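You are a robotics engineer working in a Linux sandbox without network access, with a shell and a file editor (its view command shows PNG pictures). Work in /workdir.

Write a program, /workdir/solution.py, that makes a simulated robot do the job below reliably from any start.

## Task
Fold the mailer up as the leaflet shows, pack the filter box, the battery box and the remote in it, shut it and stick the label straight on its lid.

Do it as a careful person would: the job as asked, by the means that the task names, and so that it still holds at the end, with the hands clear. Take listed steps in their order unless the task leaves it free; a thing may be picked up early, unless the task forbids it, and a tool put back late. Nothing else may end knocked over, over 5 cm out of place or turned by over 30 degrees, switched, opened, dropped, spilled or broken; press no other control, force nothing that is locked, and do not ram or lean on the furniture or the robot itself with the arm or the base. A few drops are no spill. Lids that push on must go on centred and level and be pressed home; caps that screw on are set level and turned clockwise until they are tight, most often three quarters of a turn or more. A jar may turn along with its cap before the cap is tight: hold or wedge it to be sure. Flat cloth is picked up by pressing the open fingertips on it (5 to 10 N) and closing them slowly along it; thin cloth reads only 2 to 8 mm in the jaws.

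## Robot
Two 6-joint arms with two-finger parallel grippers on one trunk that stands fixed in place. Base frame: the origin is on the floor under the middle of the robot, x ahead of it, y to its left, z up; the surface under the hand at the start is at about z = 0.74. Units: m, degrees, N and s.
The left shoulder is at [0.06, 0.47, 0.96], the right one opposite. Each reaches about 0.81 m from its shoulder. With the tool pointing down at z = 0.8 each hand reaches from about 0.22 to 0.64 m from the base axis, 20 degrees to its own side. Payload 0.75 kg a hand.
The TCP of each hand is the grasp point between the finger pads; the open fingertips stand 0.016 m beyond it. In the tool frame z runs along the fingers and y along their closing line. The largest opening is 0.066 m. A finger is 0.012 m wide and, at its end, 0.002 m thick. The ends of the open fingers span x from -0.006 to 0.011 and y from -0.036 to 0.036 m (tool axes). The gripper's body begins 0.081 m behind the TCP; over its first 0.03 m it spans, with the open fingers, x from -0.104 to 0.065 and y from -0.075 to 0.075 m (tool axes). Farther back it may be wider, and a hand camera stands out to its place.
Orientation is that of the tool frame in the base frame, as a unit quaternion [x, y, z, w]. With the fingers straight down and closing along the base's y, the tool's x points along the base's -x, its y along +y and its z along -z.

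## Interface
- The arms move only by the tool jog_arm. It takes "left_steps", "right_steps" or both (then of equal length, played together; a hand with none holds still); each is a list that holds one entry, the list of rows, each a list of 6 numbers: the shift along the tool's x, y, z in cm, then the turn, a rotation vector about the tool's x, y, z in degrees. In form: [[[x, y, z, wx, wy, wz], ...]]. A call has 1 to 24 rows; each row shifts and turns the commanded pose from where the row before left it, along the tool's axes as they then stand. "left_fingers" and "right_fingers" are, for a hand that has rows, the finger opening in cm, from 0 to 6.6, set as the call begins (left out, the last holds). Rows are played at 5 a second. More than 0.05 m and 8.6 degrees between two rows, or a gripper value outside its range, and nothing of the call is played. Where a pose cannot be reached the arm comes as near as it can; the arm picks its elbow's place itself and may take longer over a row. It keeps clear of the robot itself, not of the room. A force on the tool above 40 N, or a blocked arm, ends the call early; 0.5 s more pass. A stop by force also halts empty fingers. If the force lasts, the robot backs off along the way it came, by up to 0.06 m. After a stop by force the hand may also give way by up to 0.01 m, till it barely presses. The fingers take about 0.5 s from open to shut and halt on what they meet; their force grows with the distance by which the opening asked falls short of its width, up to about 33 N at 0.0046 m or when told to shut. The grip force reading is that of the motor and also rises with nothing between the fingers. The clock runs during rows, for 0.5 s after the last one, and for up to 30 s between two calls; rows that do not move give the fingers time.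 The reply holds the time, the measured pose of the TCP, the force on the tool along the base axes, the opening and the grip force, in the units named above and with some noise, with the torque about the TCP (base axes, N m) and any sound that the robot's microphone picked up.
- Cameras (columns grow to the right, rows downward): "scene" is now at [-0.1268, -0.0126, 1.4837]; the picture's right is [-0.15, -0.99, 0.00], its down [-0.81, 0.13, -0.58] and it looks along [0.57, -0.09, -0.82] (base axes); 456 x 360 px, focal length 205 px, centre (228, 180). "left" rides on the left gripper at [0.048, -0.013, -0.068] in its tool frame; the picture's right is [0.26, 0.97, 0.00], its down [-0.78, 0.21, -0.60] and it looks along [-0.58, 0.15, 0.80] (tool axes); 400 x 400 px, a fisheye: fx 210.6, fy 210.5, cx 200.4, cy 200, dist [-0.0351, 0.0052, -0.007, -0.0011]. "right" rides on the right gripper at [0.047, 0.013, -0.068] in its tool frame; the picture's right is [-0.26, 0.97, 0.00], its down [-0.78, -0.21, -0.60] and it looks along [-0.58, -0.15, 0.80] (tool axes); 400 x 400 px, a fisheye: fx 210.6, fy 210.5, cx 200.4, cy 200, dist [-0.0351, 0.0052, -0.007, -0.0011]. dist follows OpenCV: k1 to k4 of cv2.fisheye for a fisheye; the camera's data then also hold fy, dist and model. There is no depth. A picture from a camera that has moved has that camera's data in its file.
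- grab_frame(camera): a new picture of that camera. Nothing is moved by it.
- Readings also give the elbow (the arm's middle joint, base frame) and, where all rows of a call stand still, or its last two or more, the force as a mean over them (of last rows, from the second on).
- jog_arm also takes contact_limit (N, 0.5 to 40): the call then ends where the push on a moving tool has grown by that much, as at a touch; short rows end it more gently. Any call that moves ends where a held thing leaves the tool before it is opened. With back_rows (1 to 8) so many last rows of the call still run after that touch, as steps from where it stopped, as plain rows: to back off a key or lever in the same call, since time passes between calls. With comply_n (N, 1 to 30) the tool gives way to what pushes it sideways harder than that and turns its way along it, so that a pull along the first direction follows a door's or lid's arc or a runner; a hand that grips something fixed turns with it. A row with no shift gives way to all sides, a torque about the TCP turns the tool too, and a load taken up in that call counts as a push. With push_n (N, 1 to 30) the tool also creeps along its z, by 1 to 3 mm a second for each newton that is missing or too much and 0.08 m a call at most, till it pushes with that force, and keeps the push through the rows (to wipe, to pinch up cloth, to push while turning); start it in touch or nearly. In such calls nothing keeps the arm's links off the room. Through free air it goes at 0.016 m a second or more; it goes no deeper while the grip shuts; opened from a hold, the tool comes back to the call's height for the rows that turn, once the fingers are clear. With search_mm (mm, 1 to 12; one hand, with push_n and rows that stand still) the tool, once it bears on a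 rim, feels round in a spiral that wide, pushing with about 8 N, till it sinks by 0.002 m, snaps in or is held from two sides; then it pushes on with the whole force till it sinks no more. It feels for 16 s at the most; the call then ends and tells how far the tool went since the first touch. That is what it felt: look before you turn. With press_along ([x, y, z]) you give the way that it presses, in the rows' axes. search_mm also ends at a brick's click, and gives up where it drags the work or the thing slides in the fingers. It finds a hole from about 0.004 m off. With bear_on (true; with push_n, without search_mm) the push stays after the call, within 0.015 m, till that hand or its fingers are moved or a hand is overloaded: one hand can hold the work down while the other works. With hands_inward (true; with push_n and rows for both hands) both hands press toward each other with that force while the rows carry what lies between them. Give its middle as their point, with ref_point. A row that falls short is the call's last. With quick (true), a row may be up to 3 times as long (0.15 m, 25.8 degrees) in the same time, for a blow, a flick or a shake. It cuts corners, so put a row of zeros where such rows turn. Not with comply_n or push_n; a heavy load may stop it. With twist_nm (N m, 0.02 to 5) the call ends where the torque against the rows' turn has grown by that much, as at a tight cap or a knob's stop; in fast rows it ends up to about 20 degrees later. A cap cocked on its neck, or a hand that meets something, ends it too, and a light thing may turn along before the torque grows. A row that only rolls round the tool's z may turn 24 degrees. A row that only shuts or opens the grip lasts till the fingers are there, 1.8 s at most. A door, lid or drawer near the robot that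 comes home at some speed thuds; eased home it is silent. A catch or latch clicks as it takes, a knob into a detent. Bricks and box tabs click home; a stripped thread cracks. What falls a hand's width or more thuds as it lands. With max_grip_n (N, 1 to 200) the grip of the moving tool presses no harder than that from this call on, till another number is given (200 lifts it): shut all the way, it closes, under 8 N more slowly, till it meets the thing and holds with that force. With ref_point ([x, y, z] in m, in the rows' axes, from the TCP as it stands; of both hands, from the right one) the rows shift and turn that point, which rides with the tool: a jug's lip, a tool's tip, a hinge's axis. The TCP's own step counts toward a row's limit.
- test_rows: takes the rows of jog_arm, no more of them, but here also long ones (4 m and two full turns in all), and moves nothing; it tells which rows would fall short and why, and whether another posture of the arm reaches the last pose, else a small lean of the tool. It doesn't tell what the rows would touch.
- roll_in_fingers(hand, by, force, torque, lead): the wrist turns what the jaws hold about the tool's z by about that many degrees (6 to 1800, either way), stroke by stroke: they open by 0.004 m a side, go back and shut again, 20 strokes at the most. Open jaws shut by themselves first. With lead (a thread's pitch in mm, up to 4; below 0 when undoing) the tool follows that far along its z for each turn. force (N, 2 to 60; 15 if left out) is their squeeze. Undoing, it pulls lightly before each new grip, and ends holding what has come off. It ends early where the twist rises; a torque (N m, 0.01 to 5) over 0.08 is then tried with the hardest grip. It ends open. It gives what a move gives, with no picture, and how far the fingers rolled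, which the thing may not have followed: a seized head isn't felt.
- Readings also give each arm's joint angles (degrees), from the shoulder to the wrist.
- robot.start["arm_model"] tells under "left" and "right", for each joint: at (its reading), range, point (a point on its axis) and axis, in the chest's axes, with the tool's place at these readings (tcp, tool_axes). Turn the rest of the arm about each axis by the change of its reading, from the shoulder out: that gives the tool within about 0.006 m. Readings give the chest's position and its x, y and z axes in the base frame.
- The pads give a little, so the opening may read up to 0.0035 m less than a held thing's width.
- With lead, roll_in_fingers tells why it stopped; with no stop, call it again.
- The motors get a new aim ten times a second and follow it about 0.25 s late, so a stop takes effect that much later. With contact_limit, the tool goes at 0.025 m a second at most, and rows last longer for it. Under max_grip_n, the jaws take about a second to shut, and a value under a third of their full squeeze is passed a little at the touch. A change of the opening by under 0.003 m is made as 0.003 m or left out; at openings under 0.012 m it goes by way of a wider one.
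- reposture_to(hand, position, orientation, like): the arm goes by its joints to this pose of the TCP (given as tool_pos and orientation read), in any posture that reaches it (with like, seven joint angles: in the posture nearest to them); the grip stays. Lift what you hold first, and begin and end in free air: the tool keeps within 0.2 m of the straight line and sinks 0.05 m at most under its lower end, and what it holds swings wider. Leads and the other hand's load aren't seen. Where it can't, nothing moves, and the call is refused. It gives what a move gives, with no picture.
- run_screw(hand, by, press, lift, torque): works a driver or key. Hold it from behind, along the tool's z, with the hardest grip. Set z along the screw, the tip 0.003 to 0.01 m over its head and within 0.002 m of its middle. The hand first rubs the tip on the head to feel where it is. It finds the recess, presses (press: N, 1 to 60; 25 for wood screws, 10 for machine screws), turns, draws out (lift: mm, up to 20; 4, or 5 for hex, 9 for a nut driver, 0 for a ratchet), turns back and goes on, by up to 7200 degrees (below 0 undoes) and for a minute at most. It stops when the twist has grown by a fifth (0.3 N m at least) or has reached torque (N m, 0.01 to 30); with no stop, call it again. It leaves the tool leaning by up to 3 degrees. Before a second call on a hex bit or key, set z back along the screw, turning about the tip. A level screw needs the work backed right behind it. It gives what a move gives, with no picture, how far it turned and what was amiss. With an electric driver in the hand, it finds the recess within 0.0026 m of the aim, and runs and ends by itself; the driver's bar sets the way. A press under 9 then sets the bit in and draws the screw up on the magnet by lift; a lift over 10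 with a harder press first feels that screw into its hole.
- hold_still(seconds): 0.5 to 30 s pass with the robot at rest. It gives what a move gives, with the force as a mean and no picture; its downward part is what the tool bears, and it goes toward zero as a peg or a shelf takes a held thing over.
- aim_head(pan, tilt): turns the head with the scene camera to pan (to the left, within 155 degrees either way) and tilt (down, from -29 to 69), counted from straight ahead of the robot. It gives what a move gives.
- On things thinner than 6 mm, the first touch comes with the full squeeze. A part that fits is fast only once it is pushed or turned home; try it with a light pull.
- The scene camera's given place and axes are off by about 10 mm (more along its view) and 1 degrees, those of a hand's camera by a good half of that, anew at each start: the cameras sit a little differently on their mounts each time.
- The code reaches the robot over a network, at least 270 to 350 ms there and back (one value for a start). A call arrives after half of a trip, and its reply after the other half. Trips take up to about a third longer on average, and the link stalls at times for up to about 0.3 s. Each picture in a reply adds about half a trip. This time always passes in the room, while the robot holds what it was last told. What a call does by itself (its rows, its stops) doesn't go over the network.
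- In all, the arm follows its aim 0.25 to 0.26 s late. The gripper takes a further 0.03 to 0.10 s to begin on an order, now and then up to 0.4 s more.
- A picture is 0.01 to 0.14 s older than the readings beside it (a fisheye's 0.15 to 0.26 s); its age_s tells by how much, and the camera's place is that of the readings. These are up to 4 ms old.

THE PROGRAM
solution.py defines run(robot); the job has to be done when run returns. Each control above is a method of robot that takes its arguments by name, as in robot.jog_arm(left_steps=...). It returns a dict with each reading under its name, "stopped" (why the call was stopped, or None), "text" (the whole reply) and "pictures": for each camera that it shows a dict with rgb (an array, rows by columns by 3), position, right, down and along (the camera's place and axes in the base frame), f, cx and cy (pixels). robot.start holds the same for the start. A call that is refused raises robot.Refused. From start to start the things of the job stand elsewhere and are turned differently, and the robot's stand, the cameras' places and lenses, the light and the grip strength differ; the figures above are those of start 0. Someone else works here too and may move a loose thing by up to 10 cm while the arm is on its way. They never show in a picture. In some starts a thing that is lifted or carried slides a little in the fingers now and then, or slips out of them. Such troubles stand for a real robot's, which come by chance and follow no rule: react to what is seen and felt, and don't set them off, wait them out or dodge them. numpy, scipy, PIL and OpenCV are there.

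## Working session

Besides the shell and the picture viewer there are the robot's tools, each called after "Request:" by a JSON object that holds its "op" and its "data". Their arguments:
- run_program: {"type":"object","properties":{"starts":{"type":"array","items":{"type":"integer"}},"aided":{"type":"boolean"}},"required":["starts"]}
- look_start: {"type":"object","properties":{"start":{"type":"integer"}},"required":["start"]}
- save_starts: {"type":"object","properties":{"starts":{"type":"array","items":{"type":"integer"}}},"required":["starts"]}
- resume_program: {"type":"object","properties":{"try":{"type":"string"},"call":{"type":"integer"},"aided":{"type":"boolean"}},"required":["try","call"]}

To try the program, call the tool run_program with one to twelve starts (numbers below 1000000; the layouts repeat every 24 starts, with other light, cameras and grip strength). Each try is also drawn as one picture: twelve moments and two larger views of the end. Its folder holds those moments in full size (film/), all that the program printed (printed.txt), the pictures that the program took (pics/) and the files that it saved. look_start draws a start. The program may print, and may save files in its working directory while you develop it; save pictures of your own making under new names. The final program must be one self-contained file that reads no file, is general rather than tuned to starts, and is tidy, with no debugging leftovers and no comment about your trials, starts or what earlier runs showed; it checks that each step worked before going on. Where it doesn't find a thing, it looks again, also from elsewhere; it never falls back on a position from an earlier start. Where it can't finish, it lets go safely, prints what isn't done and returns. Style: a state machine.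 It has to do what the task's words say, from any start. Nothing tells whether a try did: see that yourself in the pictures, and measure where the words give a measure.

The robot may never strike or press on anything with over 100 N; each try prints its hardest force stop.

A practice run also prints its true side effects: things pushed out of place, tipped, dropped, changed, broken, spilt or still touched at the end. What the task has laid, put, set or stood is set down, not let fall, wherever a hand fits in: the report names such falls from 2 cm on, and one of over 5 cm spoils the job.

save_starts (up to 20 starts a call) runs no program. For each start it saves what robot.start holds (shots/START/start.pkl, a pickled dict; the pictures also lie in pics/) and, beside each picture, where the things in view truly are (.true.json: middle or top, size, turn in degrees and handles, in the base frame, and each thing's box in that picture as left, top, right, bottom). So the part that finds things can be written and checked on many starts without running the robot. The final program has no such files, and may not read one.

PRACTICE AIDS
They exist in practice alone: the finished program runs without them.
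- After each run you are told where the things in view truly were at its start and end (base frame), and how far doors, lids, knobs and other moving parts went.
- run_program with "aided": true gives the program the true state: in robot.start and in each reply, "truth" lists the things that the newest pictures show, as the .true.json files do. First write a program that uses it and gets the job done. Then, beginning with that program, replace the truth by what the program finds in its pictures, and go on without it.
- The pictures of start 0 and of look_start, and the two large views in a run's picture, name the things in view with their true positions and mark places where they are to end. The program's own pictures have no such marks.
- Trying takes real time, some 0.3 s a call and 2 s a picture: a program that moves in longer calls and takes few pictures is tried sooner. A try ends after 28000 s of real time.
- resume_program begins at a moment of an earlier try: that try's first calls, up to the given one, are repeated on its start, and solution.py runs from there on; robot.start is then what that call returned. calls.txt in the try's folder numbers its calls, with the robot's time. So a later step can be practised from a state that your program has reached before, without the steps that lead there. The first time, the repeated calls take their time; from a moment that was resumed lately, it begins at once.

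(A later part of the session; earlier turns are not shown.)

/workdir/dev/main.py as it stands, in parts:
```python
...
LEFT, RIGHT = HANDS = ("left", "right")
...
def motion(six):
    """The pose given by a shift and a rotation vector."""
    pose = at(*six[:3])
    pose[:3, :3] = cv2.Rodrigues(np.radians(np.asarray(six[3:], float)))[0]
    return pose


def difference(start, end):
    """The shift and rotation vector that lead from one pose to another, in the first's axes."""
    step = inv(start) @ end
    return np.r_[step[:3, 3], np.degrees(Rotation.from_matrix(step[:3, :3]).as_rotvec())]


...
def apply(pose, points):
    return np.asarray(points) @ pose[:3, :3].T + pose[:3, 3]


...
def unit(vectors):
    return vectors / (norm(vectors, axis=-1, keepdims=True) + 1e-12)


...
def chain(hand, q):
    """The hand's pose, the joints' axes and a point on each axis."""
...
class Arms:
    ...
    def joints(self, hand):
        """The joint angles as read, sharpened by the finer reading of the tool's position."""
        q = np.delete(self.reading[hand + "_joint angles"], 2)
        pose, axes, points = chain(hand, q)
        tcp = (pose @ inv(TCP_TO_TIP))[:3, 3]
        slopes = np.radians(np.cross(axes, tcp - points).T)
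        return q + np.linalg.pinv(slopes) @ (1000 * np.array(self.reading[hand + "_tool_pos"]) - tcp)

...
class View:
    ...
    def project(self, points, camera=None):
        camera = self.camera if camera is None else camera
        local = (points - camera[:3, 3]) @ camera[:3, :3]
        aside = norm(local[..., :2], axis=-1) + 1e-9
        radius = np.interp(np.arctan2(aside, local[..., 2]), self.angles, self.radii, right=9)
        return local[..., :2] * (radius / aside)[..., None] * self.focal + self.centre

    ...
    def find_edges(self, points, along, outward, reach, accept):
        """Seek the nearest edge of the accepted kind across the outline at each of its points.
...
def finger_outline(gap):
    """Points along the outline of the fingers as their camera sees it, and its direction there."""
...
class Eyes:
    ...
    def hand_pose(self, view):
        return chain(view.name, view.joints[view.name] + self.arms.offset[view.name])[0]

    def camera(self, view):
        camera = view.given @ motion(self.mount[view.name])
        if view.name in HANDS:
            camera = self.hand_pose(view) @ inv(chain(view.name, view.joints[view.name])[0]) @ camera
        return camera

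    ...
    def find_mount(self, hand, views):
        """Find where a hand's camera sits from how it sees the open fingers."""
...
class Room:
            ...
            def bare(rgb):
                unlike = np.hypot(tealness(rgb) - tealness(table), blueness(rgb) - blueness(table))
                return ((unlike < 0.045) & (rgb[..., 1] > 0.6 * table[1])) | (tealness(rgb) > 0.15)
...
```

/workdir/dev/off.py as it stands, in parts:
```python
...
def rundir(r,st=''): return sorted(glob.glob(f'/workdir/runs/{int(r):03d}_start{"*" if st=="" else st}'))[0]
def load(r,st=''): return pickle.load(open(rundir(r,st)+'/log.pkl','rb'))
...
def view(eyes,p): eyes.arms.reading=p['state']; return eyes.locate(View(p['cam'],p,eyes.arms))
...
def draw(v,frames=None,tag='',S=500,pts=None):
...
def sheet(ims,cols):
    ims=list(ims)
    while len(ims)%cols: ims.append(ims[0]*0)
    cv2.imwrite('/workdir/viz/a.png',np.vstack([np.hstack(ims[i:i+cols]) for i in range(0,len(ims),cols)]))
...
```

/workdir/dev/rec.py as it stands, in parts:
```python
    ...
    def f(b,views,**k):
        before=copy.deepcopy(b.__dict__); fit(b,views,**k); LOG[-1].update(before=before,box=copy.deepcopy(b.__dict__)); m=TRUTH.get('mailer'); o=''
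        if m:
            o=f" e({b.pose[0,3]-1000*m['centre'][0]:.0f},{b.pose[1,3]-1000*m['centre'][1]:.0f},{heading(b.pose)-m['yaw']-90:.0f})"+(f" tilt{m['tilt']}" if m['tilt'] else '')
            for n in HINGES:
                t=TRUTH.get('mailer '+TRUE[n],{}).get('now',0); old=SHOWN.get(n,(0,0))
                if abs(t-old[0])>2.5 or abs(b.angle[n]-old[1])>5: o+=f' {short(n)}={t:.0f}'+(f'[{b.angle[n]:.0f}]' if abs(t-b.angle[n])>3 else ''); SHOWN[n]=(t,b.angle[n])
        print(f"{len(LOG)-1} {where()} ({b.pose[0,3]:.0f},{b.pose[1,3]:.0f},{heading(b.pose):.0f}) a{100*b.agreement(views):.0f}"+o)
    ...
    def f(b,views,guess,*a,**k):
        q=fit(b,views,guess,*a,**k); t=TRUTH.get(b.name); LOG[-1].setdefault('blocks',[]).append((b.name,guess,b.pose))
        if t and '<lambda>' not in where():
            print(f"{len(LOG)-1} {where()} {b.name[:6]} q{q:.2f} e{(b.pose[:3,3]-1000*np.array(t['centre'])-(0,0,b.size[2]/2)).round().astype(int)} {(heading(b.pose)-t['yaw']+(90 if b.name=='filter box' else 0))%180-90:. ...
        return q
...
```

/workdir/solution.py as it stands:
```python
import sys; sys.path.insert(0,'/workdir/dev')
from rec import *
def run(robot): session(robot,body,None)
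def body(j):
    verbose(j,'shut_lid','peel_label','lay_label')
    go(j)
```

View /workdir/runs/066_start2/film/08_198s.png

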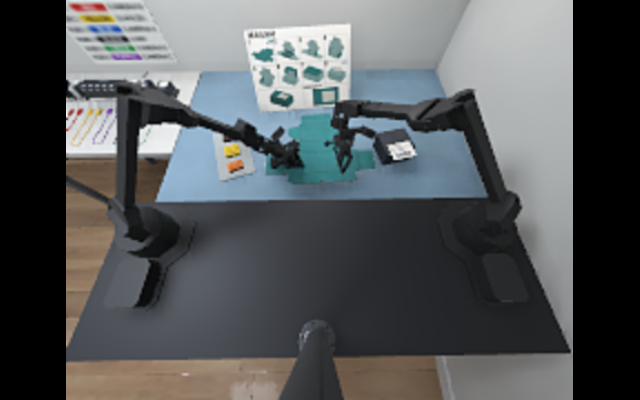

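```bash
cd /workdir && dev/py <<'E'
for st in (0,2,5,7):
    L=load(66,st); i=47 if st==0 else 29
    print(st,{k:v for k,v in L[i]['state'].items() if 'force' in k or 'joint' in k})
E
grep -rhoE "stopped in row [0-9]+ \([a-z]+ hand\): the held thing" runs/*/printed.txt runs/*/out.txt | sort | uniq -c | head; ls runs/048_start2; tail -5 runs/048_start2/out.txt
```

```text
0 {'left_wrist_force': [-2.7, 2.9, 4.7], 'left_finger_force': 24.9, 'left_joint angles': [40.7, 36.8, 0.0, 107.0, 92.0, 30.7, -34.4], 'right_wrist_force': [-6.7, -10.3, 4.1], 'right_finger_force': 0.0, 'right_joint angles': [57.5, 31.1, 0.0, 98.4, -4.6, 48.3, 145.5], "right joints allow a turn about the tool's z of": [30.0, -320.0]}
2 {'left_wrist_force': [-2.2, 3.1, 5.2], 'left_finger_force': 26.2, 'left_joint angles': [40.1, 38.1, 0.0, 104.8, 89.9, 32.7, -30.6], 'right_wrist_force': [-7.3, -12.8, 3.6], 'right_finger_force': 0.0, 'right_joint angles': [57.9, 30.0, 0.0, 99.7, -5.2, 48.2, 149.1], "right joints allow a turn about the tool's z of": [20.0, -320.0]}
5 {'left_wrist_force': [-2.1, 3.5, 5.1], 'left_finger_force': 20.6, 'left_joint angles': [42.4, 37.1, 0.0, 106.8, 88.5, 31.7, -34.8], 'right_wrist_force': [-4.8, -9.8, 3.0], 'right_finger_force': 0.0, 'right_joint angles': [58.2, 29.9, 0.0, 100.4, -1.8, 45.7, 150.0], "right joints allow a turn about the tool's z of": [20.0, -320.0]}
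7 {'left_wrist_force': [-3.0, 3.5, 4.5], 'left_finger_force': 23.7, 'left_joint angles': [42.8, 37.3, 0.0, 106.1, 92.3, 28.3, -32.4], 'right_wrist_force': [-7.9, -11.3, 3.2], 'right_finger_force': 0.1, 'right_joint angles': [55.9, 29.8, 0.0, 100.8, -3.2, 49.8, 147.2], "right joints allow a turn about the tool's z of": [20.0, -320.0]}
      3 stopped in row 1 (right hand): the held thing
     10 stopped in row 2 (left hand): the held thing
      3 stopped in row 3 (left hand): the held thing
      1 stopped in row 4 (right hand): the held thing
      1 stopped in row 5 (left hand): the held thing
      1 stopped in row 5 (right hand): the held thing
      2 stopped in row 6 (left hand): the held thing
calls.txt
film
film.png
log.pkl
out.txt
pics
printed.txt
solution.py
t894 [-53.1   9.8  61.7] [5. 6. 8.] 0.0371 31 N6 [0.341, 0.006, 0.741] -93.0 0 
t897 [-53.3   9.7  61.7] [ 2. -0. 10.] 0.0374 33 N12 [0.341, 0.006, 0.741] -93.0 0 
t900 [-53.3   9.6  61.5] [ 5.  4. 16.] 0.0377 35 N20 [0.341, 0.006, 0.741] -93.0 0 
t904 [-56.4   8.2 149.8] [-1. -2. -8.] 0.0368 37 up [0.341, 0.006, 0.741] -93.0 0 
39 end [0.341, 0.008, 0.742] -93.0 0 
```

```bash
cd /workdir && for d in runs/06[2-6]_start*; do echo "$(basename $d) $(grep -E 'lift_front_wall/(approach|confirm)|lift_front[a-z_]* ' $d/out.txt | grep -v '!' | tail -2 | awk '{printf "%s %s  ", $3, $6}') $(grep -m1 'right gap' $d/out.txt)"; done; grep -h "lift_f" runs/061_start[05]/out.txt runs/062_start[05]/out.txt | cut -c1-150 | head -40; grep -o "lid=[0-9]*\|tuck=[0-9]*" runs/048_start2/out.txt | tail -3; dev/py <<'E'
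L=load(48); T={}
for p in L[-9:]:
    T.update(p['truth']); print(p['tag'],[T.get('mailer '+n,{}).get('now') for n in('lid','tuck flap','front wall','back wall','left lid wing','right lid wing')])
E
```

```text
062_start2  
063_start2  
064_start2 (396,-17,4)   (399,-17,3) front=16   
064_start21 (367,-60,-15)   (372,-61,-15) front=19   
064_start5 (388,-17,4)   (391,-19,4) front=20   
064_start8 (389,-137,5)   (400,-133,8) front=12   
065_start0 (395,-12,4)   (402,-11,5) front=20   
065_start18 (389,-57,4)   (393,-57,5) front=19   
065_start5 (390,-19,4)   (394,-19,4) front=19   
065_start8 (401,-130,7)   (404,-130,8) front=27   
066_start0 (418,-7,7)   (424,-5,8) front=17      right gap 54.3
066_start12 (385,-11,-8)   (388,-9,-8) front=19      right gap 56.7
066_start13  
066_start18 (390,-58,4)   (398,-56,6) front=20      right gap 60.0
066_start2 (398,-9,2)   (397,-8,2)       right gap 57.7
066_start5 (389,-17,4)   (393,-17,5) front=19      right gap 59.2
066_start7 (391,-12,4)   (392,-11,3) front=35      right gap 59.5
066_start8 (390,-133,4)   (396,-131,5) front=20      right gap 55.4
== lift_front_wall call 53 t125
26 lift_front_wall/approach (390,-20,4) a97 e(5,-7,-0)
29 lift_front_wall/approach (389,-19,4) a95 e(4,-6,-0)
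31  .lift_f:1189 r[-75 -71 2] d[ 2.3 -0.9 0.3] g65.9 tilt 0
33  .lift_f:1193 r[-80 -71 0] d[ 0.6 -1. 0.2] g65.9 tilt 0
35  .lift_f:1194 l[-21 66 2] d[-0.7 1.4 -0.9] g0.0 tilt 0
37  .lift_f:1195 r[-83 -71 0] d[-2. -0.9 0. ] g58.8 tilt 0
39  .lift_f:1196 r[-72 -72 24] d[-0.9 -1.6 -0.6] g57.0 front=47 tilt 0
41  .lift_f:1197 r[-81 -71 63] d[-0.4 -0.7 -0.9] g65.9 front=17 tilt 0
43  .lift_f:1198 l[-20 66 40] d[-0.2 1.1 -2.6] g0.0 tilt 0
46 lift_front_wall (396,-20,5) a95 e(4,-6,-1) front=17
N12 [91.5, 88.1, 89.2, 91.2, 101.2, 103.3]
N12 [91.5, 88.1, 89.2, 91.2, 101.2, 103.3]
N20 [91.5, 88.1, 89.2, 91.2, 101.2, 103.3]
N20 [91.5, 88.1, 89.2, 91.2, 101.2, 103.3]
up [90.9, 88.7, 89.2, 91.2, 101.2, 103.3]
up [90.8, 88.8, 89.2, 91.2, 101.2, 103.3]
end [90.3, 88.8, 89.2, 91.2, 101.2, 103.3]
end [90.3, 89.3, 89.2, 91.2, 101.2, 103.3]
end [90.3, 89.3, 89.2, 91.2, 101.2, 103.3]grep: runs/062_start[05]/out.txt: No such file or directory
```

```bash
cd /workdir && grep -h "roll_s" runs/064_start5/out.txt | cut -c1-130 | head -24; cat dev/dry2.py; dev/py <<'E'
for run,st in ((66,0),(65,0),(66,2),(66,5),(66,7),(66,8),(66,12),(66,13),(66,18)):
    L=load(run,st); e=bare(); V=[view(e,p) for p in L[:18]]; o=[]
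    req=main.require
    for h in HANDS:
        main.require=lambda *a:None
        vs=[v for v in V if v.name==h]; f=e.find_mount(h,vs); m=f(e.mount[h]); o+=[(abs(m)<1).sum()//len(vs),e.mount[h][:3].round(1)]
    main.require=req
    print(run,st,*o,pickle.load(open(rundir(run,st)+'/cal.pkl','rb'))[1][RIGHT].round(1))
E
```

```text
== roll_side left call 238 t540
92 roll_side/approach (364,9,0) a96 e(5,-6,-1) lt=43[48] li=14[7]
94  .roll_s:1312 l[ 1 71 65] d[ 0.6 -0.1 -0.2] g65.9 lo=90 lt=72 li=22 tilt 0
96  .roll_s:1317 l[ 1 70 58] d[ 0.8 -0.6 0.6] g62.5 lt=77 li=26 tilt 0
98  .roll_s:1317 l[ 1 71 51] d[ 0.7 -0.9 1. ] g59.9 lt=75 li=37 tilt 0
100  .roll_s:1317 l[ 1 72 45] d[ 1.3 -0.9 1.1] g57.0 lbe=93 li=46 tilt 0
102  .roll_s:1317 l[ 1 73 38] d[ 1.1 -0.8 1.6] g53.3 lbe=90 lo=88 li=56 tilt 0
104  .roll_s:1317 l[ 0 72 31] d[ 0.4 -2.3 1.3] g47.4 lt=74 li=65 tilt 0
106  .roll_s:1317 l[ 1 75 24] d[ 1.5 -1.4 1.6] g39.6 li=76 tilt 0
108  .roll_s:1317 l[ 1 77 19] d[ 1.4 -1.5 1.7] g30.7 lt=71 li=87 tilt 0
110  .roll_s:1317 l[ 2 81 15] d[ 2.4 -0.9 1.9] g21.5 lt=69 li=99 tilt 0
   ! roll_side/trace/move/move_together/play stopped in row 2 (left hand): the held thing left the tool; the commanded pose is now
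112  .roll_s:1317 l[ 3 85 12] d[ 3.4 -0.3 2.3] g8.9 lo=90 lt=63 li=116 tilt 0
114  .roll_s:1318 l[ 1 85 10] d[ 0.6 0.4 -0.4] g8.1 tilt 0
116  .roll_s:1324 l[ 0 84 31] d[-0.4 -1.5 -1.1] g16.3 lfe=90 lt=61 li=108 tilt 0
118  .roll_s:1325 l[ 1 86 32] d[ 1. 0.7 -0.2] g8.1 lt=64 li=116 tilt 0
120  .roll_s:1326 l[ 3 85 12] d[2.6 0.5 4.3] g8.9 lt=66 li=114 tilt 0
122  .roll_s:1327 l[ 2 86 12] d[2.5 0.6 3.7] g8.1 tilt 0
124  .roll_s:1324 l[-1 84 29] d[-1.4 -0.7 -3.1] g16.3 lt=63 li=107 tilt 0
126  .roll_s:1325 l[-1 86 31] d[-0.7 1.1 -1.4] g8.5 lt=65 li=115 tilt 0
128  .roll_s:1326 l[ 2 85 20] d[ 2.5 0.2 12.4] g8.9 lt=66 li=113 tilt 0
130  .roll_s:1327 l[ 3 85 18] d[ 3.1 -0.2 10.4] g8.5 tilt 0
132  .roll_s:1324 l[-1 83 30] d[-0.9 -2. -1.8] g15.5 lt=63 li=107 tilt 0
134  .roll_s:1325 l[ 0 85 31] d[-0.3 0.4 -0.8] g8.1 lt=65 li=115 tilt 0
"""dry run of solution.py over layouts: reach and collisions, perception stubbed"""
import sys; sys.path.insert(0,'/workdir/dev')
from off import *
import rec,runpy,traceback,collections
rec.mark=rec.verbose=lambda *a:None
@lru_cache(None)
def hpts(g):
    out=[]
    for H in hand_parts(g):
        V=H.points; E={tuple(sorted((s[i],s[i-1]))) for s in H.simplices for i in range(3)}
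        out.append(np.vstack([np.linspace(V[a],V[b],int(norm(V[a]-V[b])/25)+2) for a,b in E]))
    return np.vstack(out),np.repeat(range(6),[len(o) for o in out])
PN=['f+','f-','rail','cam','brk','wrist']
def hdist(g,Y):
    d=np.array([(Y@H.equations[:,:3].T+H.equations[:,3]).max(1) for H in hand_parts(g)]); i,k=np.unravel_index(d.argmin(),d.shape); return d[i,k],i,k
def tp(t,dz=0): return at(*(1000*np.array(t['centre'])+(0,0,dz)))@rz(t['yaw'])
W=collections.defaultdict(dict)
class Fake:
    Refused=RuntimeError
    def __init__(s,st):
        s.st=st; s.start=pickle.load(open(f'/workdir/shots/{st}/start.pkl','rb')); s.T=T=starttruth(st); s.d=dict(s.start,text='',stopped=None); s.P={}; s.j=None
        s.feeder=tp(T['label'],-38)@at(y=48); s.board=moved_to(tp(T.get('order board') or T['filter box']),np.r_[tp(T.get('order board') or T['filter box'])[:2,3],744])
    def job(s,j):
        s.j=j; main.Eyes.take=lambda *a:[]; main.Eyes.calibrate=lambda *a:None; Box.fit=Box.scan=lambda *a,**k:None; Box.agreement=lambda *a:1
        def search(b,v): b.pose=moved_to(tp(s.T['mailer'])@rz(90),np.r_[tp(s.T['mailer'])[:2,3],BASE_Z])
        Box.search=search
        def room(r,*a):
            X=grid(MAP_X,MAP_Y,[745]); r.distance=np.minimum(*[(abs(apply(inv(P),X))[:,:2]-h).max(1) for P,h in((s.feeder,(60,59)),(s.board,(70,130)))]).reshape(len(MAP_X),-1).astype(np.float32)+2.5
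        Room.__init__=room
        def bs(b,v):
            t=s.T.get(b.name,s.T['filter box']); b.pose=tp(t,b.size[2]/2)@rz(0 if b.name=='filter box' else 90); return True
        def bf(b,v,g,*a,**k): b.pose=g; return 1
        Block.search=bs; Block.fit=bf; main.require=lambda *a:None; Job.check_load=lambda *a:None; main.Eyes.take=lambda *a:[0]
        return j
    def q(s,h): return np.delete(s.d[h+'_joint angles'],2)
    def put(s,h,P):
        s.P[h]=P; q=min(postures(h,P@TCP_TO_TIP),key=lambda q:abs(q-s.q(h)).sum()); s.d[h+'_tool_pos']=list(P[:3,3]/1000); s.d[h+'_joint angles']=list(np.insert(q,2,0))
    def reposture_to(s,hand,position,orientation,like):
        s.d[hand+'_joint angles']=like; s.put(hand,motion(np.r_[1000*np.array(position),np.degrees(Rotation.from_quat(orientation).as_rotvec())])); return dict(s.d)
    def note(s,k,v,info=''):
        w=W[(s.at,k)]
        if s.st not in w or v<w[s.st][0]: w[s.st]=(round(v),info)
    def jog_arm(s,**k):
        s.at='/'.join(f'{f.name}:{f.lineno}' for f in traceback.extract_stack() if f.filename.endswith('main.py') and f.name not in('run','play','move','move_together','trace','trace_together','swing','call','transition'))
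        M=[h for h in HANDS if h+'_steps' in k]; n=len(k[M[0]+'_steps'][0]); b=s.j.box; X=RIM.placed(b.frames(),RIM.points,True); up=np.flatnonzero(X[:,2]>748)
        for i in range(n):
            for h in M:
                if h+'_fingers' in k: s.d[h+'_finger_gap']=k[h+'_fingers']/100 or 0.053*('pick_up' in s.at and 'hold' not in s.at)
                r=np.array(k[h+'_steps'][0][i]); assert norm(r[:3])<5 and norm(r[3:])<8.6,r
                q0=s.q(h); s.put(h,s.P[h]@motion(r*(10,10,10,1,1,1))); q=s.q(h)
                if q[2]<40: s.note(h[0]+'-elbow',q[2]-40)
                if abs(q[4])<10: s.note(h[0]+'-sing',abs(q[4])-10)
                if abs(q-q0).max()>25: s.note(h[0]+'-jump',-abs(q-q0).max())
                if i%2 and i<n-1: continue
                P=s.P[h]@TCP_TO_TIP; g=round(1000*s.d[h+'_finger_gap']); Y,part=hpts(g); Y=apply(P,Y); o=OTHER[h]
                for name,d in (('table',Y[:,2]-740+99*(part<2)),('plate',np.maximum(Y[:,0]-185,Y[:,2]-833)),('feeder',(abs(apply(inv(s.feeder),Y)+(0,12,0))-(60,71,38)).max(1)),('items',(abs(apply(inv(s.board),Y))-(35,110,21)).max(1)+99*(part<2)*('pick' in s.at))):
                    if d.min()<5: s.note(f'{h[0]}-{name}',d.min(),PN[part[d.argmin()]])
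                d,a,c=hdist(round(1000*s.d[o+'_finger_gap']),apply(inv(s.P[o]@TCP_TO_TIP),Y))
                if d<8: s.note('hands',d,f'{h[0]}.{PN[part[c]]}/{PN[a]}')
                if len(up) and CARD:
                    d,a,c=hdist(g,apply(inv(P),X[up]))
                    if d<3: s.note(h[0]+'-card',d,PN[a]+'/'+short(list(PANELS)[RIM.panel[up[c]]]))
        return dict(s.d,text='heard: click' if 'roll_side' in s.at and 'hold' in s.at and 'bring' not in s.at else '')
    def hold_still(s,**k): return dict(s.d)
    aim_head=hold_still
fol=main.follow
def follow2(h,a,g):
    q=fol(h,a,g); d=difference(chain(h,q)[0],g)
    if norm(d[3:])>3: F.at='/'.join(f'{f.name}:{f.lineno}' for f in traceback.extract_stack() if f.filename.endswith('main.py') and f.name not in('run','play','move','move_together','trace','trace_together','swing','call','transition','tcp_commands','joint_commands','<dictcomp>')); F.note(h[0]+'-turned',-norm(d[3:]),str(q.round()))
    return q
main.follow=follow2
CARD='c' in sys.argv[2:]
for st in eval(sys.argv[1]):
    F=Fake(st)
    try: runpy.run_path('/workdir/solution.py')['run'](F)
    except Exception as e: print(st,[f'{f.name}:{f.lineno}' for f in traceback.extract_tb(e.__traceback__)][4:],repr(e))
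for (a,k),w in W.items():
    s=min(w,key=w.get); print(a,k,*w[s],f'@{s}',list(w) if len(w)<6 else f'x{len(w)}')
66 0 37 [-2.7  4.3  0. ] 18 [-2.   3.5 10.7] [-1.9  2.7 12.1  0.2  0.3  0. ]
65 0 37 [-2.6  4.4 -0. ] 20 [-1.9  3.4 11.1] [-2.4  2.9 12.3  0.1  0.4  0.1]
66 2 43 [-1.7 -0.1 -5.2] 29 [-3.9 -2.7  1.8] [-4.  -2.5  2.   0.3  0.2  0.3]
66 5 32 [-2.7 -5.5  0.6] 27 [-0.9 -1.3 -3.5] [-0.8 -1.2 -2.4  0.4  0.1  0.2]
66 7 43 [-3.3  2.9 -2.3] 31 [-0.6 -1.1 -2.5] [-1.5 -1.4 -2.1 -0.1  0.6  0.4]
66 8 39 [-7.2  3.5 -7.3] 28 [-2.5  4.8 -6. ] [-2.1  4.3 -5.6 -0.2 -0.1 -0. ]
66 12 32 [-6.6 -2.7 -6.6] 23 [ 4.1  1.9 -6.9] [ 5.1  1.7 -6.9 -0.1 -0.6 -0.1]
66 13 34 [-1.2 -4.6  2.6] 24 [ 5.3 -0.9 -9.8] [ 5.8 -1.6 -9.9 -0.2 -0.3  0.1]
66 18 33 [ 1.5  7.3 10.7] 25 [ 2.1 -2.7 -0.9] [ 2.4 -2.5 -1.2  0.1 -0.1  0.3]
```

```bash
cd /workdir && dev/py <<'E'
L=load(66,0); e=bare(); V=[view(e,p) for p in L[:18]]; ims=[]
main.require=lambda *a:None
for h in HANDS:
    vs=[v for v in V if v.name==h]; f=e.find_mount(h,vs); R=[]
    for v in vs:
        pts,al=finger_outline(v.gaps[h]); P=e.hand_pose(v); X=apply(P,pts); al=al@P[:3,:3].T; v.camera=e.camera(v)
        ok,t,n=v.find_edges(X,al,unit(np.cross(al,X-v.camera[:3,3])),6,finger_edge); r=np.full(48,np.nan); r[ok]=dot(v.project(X[ok])-t,n); R.append(r)
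    print(h,[round(v.gaps[h],1) for v in vs]); print(np.nanmedian(R,0).round(1)); print(np.nanstd(R,0).round(1))
    v=vs[3]; ims.append(draw(v,None,h,600,apply(e.hand_pose(v),finger_outline(v.gaps[h])[0])))
sheet(ims,2)
E
```

```text
left [66.0, 66.0, 66.0, 66.0, 66.0, 66.0, 66.0, 66.0]
[-0.3 -0.  -0.1 -0.2 -0.3 -0.1 -0.4 -0.2 -0.1 -0.3  0.1  0.1  0.3  0.1  0.9  0.5  0.4  0.3  0.2  0.1 -0.   0.2  0.   0.1  0.4  0.5  0.3  0.2  0.  -0.2 -0.3 -0.3 -0.4 -0.3 -0.4 -0.1 -0.5 -0.7  0.1
 -0.  -0.4 -0.1 -0.1 -0.2 -0.4 -0.6 -0.7 -0.8]
[1.9 0.8 0.8 1.1 0.7 0.7 0.7 0.8 0.8 0.7 0.7 0.7 0.7 0.7 0.5 0.5 0.4 0.4 0.4 0.4 1.7 0.4 0.4 0.4 1.4 1.  1.  1.2 0.9 0.9 0.9 0.8 0.8 0.8 0.9 0.9 2.1 1.2 0.6 0.7 0.7 0.7 0.7 0.7 0.5 0.5 0.5 0.5]
right [66.0, 66.0, 66.0, 66.0, 66.0, 66.0, 66.0, 66.0]
[ 0.3 -0.1 -0.1  0.  -0.   0.1 -0.5 -0.3 -0.4 -0.1  1.1  1.5  1.4  1.5  1.2  0.6 -0.1 -0.   0.   0.1  0.2  1.1  1.2  0.2  1.9  1.7  0.4  0.6  0.4  0.5 -0.6  0.5  0.6  0.5  1.3  1.1  0.5  0.6  0.3
  0.1 -0.  -0.1  0.1 -0.  -0.1 -0.1  0.1 -0.5]
[1.9 2.1 2.3 2.  1.7 1.7 2.  2.1 1.9 2.  1.9 2.  2.  2.  1.2 1.2 1.2 1.2 1.3 1.3 1.4 1.4 1.4 1.3 1.5 1.5 1.6 1.5 1.5 1.4 1.5 1.4 1.3 1.4 1.4 1.4 1.5 1.4 0.8 0.9 1.  1.7 0.8 0.8 0.9 1.  1.1 1. ]
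```

View /workdir/viz/a.png

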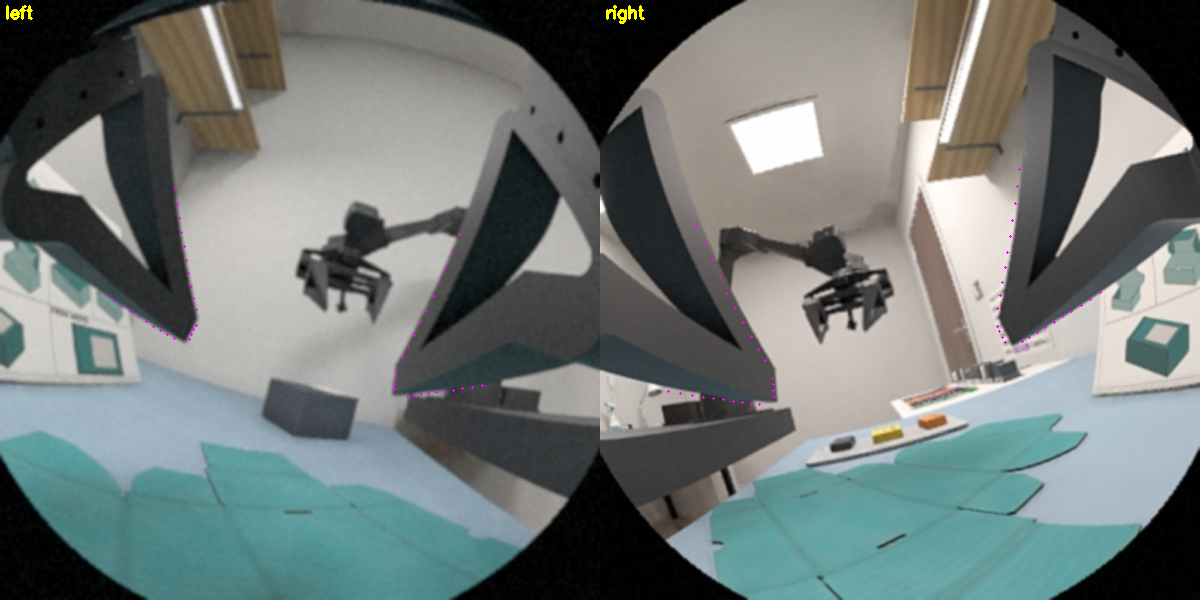

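```bash
cd /workdir && dev/py <<'E'
for st in (0,12):
  L=load(66,st); e=bare(); 
  for h in HANDS:
    D=[]
    for p in L[:18]:
        if p['cam']==h:
            v=view(e,p); S=p['state']; T=motion(np.r_[1000*np.array(S[h+'_tool_pos']),np.degrees(Rotation.from_quat(S[h+'_orientation']).as_rotvec())])
            q=np.delete(S[h+'_joint angles'],2)
            D.append(np.r_[difference(chain(h,v.joints[h])[0],v.given),difference(chain(h,q)[0]@inv(TCP_TO_TIP),T)])
    D=np.array(D); print(st,h); print(D.mean(0)); print(D.std(0))
E
```

```text
0 left
[ 44.44 -12.62 -83.73 -31.24 -23.94  72.38  -0.2   -0.06  -0.08  -0.01  -0.06  -0.06]
[0.16 0.3  0.13 0.11 0.15 0.14 0.33 0.15 0.25 0.05 0.05 0.05]
0 right
[ 44.44  12.45 -84.1  -25.68 -33.5  100.88  -0.02  -0.16   0.02   0.02  -0.03   0.04]
[0.4  0.67 0.26 0.05 0.15 0.05 0.15 0.19 0.27 0.06 0.05 0.05]
12 left
[ 44.67 -12.7  -83.7  -31.25 -24.01  72.42  -0.12   0.01  -0.19  -0.01  -0.05  -0.05]
[0.15 0.38 0.25 0.07 0.19 0.08 0.33 0.34 0.3  0.05 0.07 0.06]
12 right
[ 44.52  12.45 -83.82 -25.69 -33.51 100.71  -0.04   0.25  -0.03  -0.01  -0.03   0.03]
[0.38 0.63 0.38 0.13 0.11 0.08 0.21 0.3  0.24 0.06 0.04 0.07]
```

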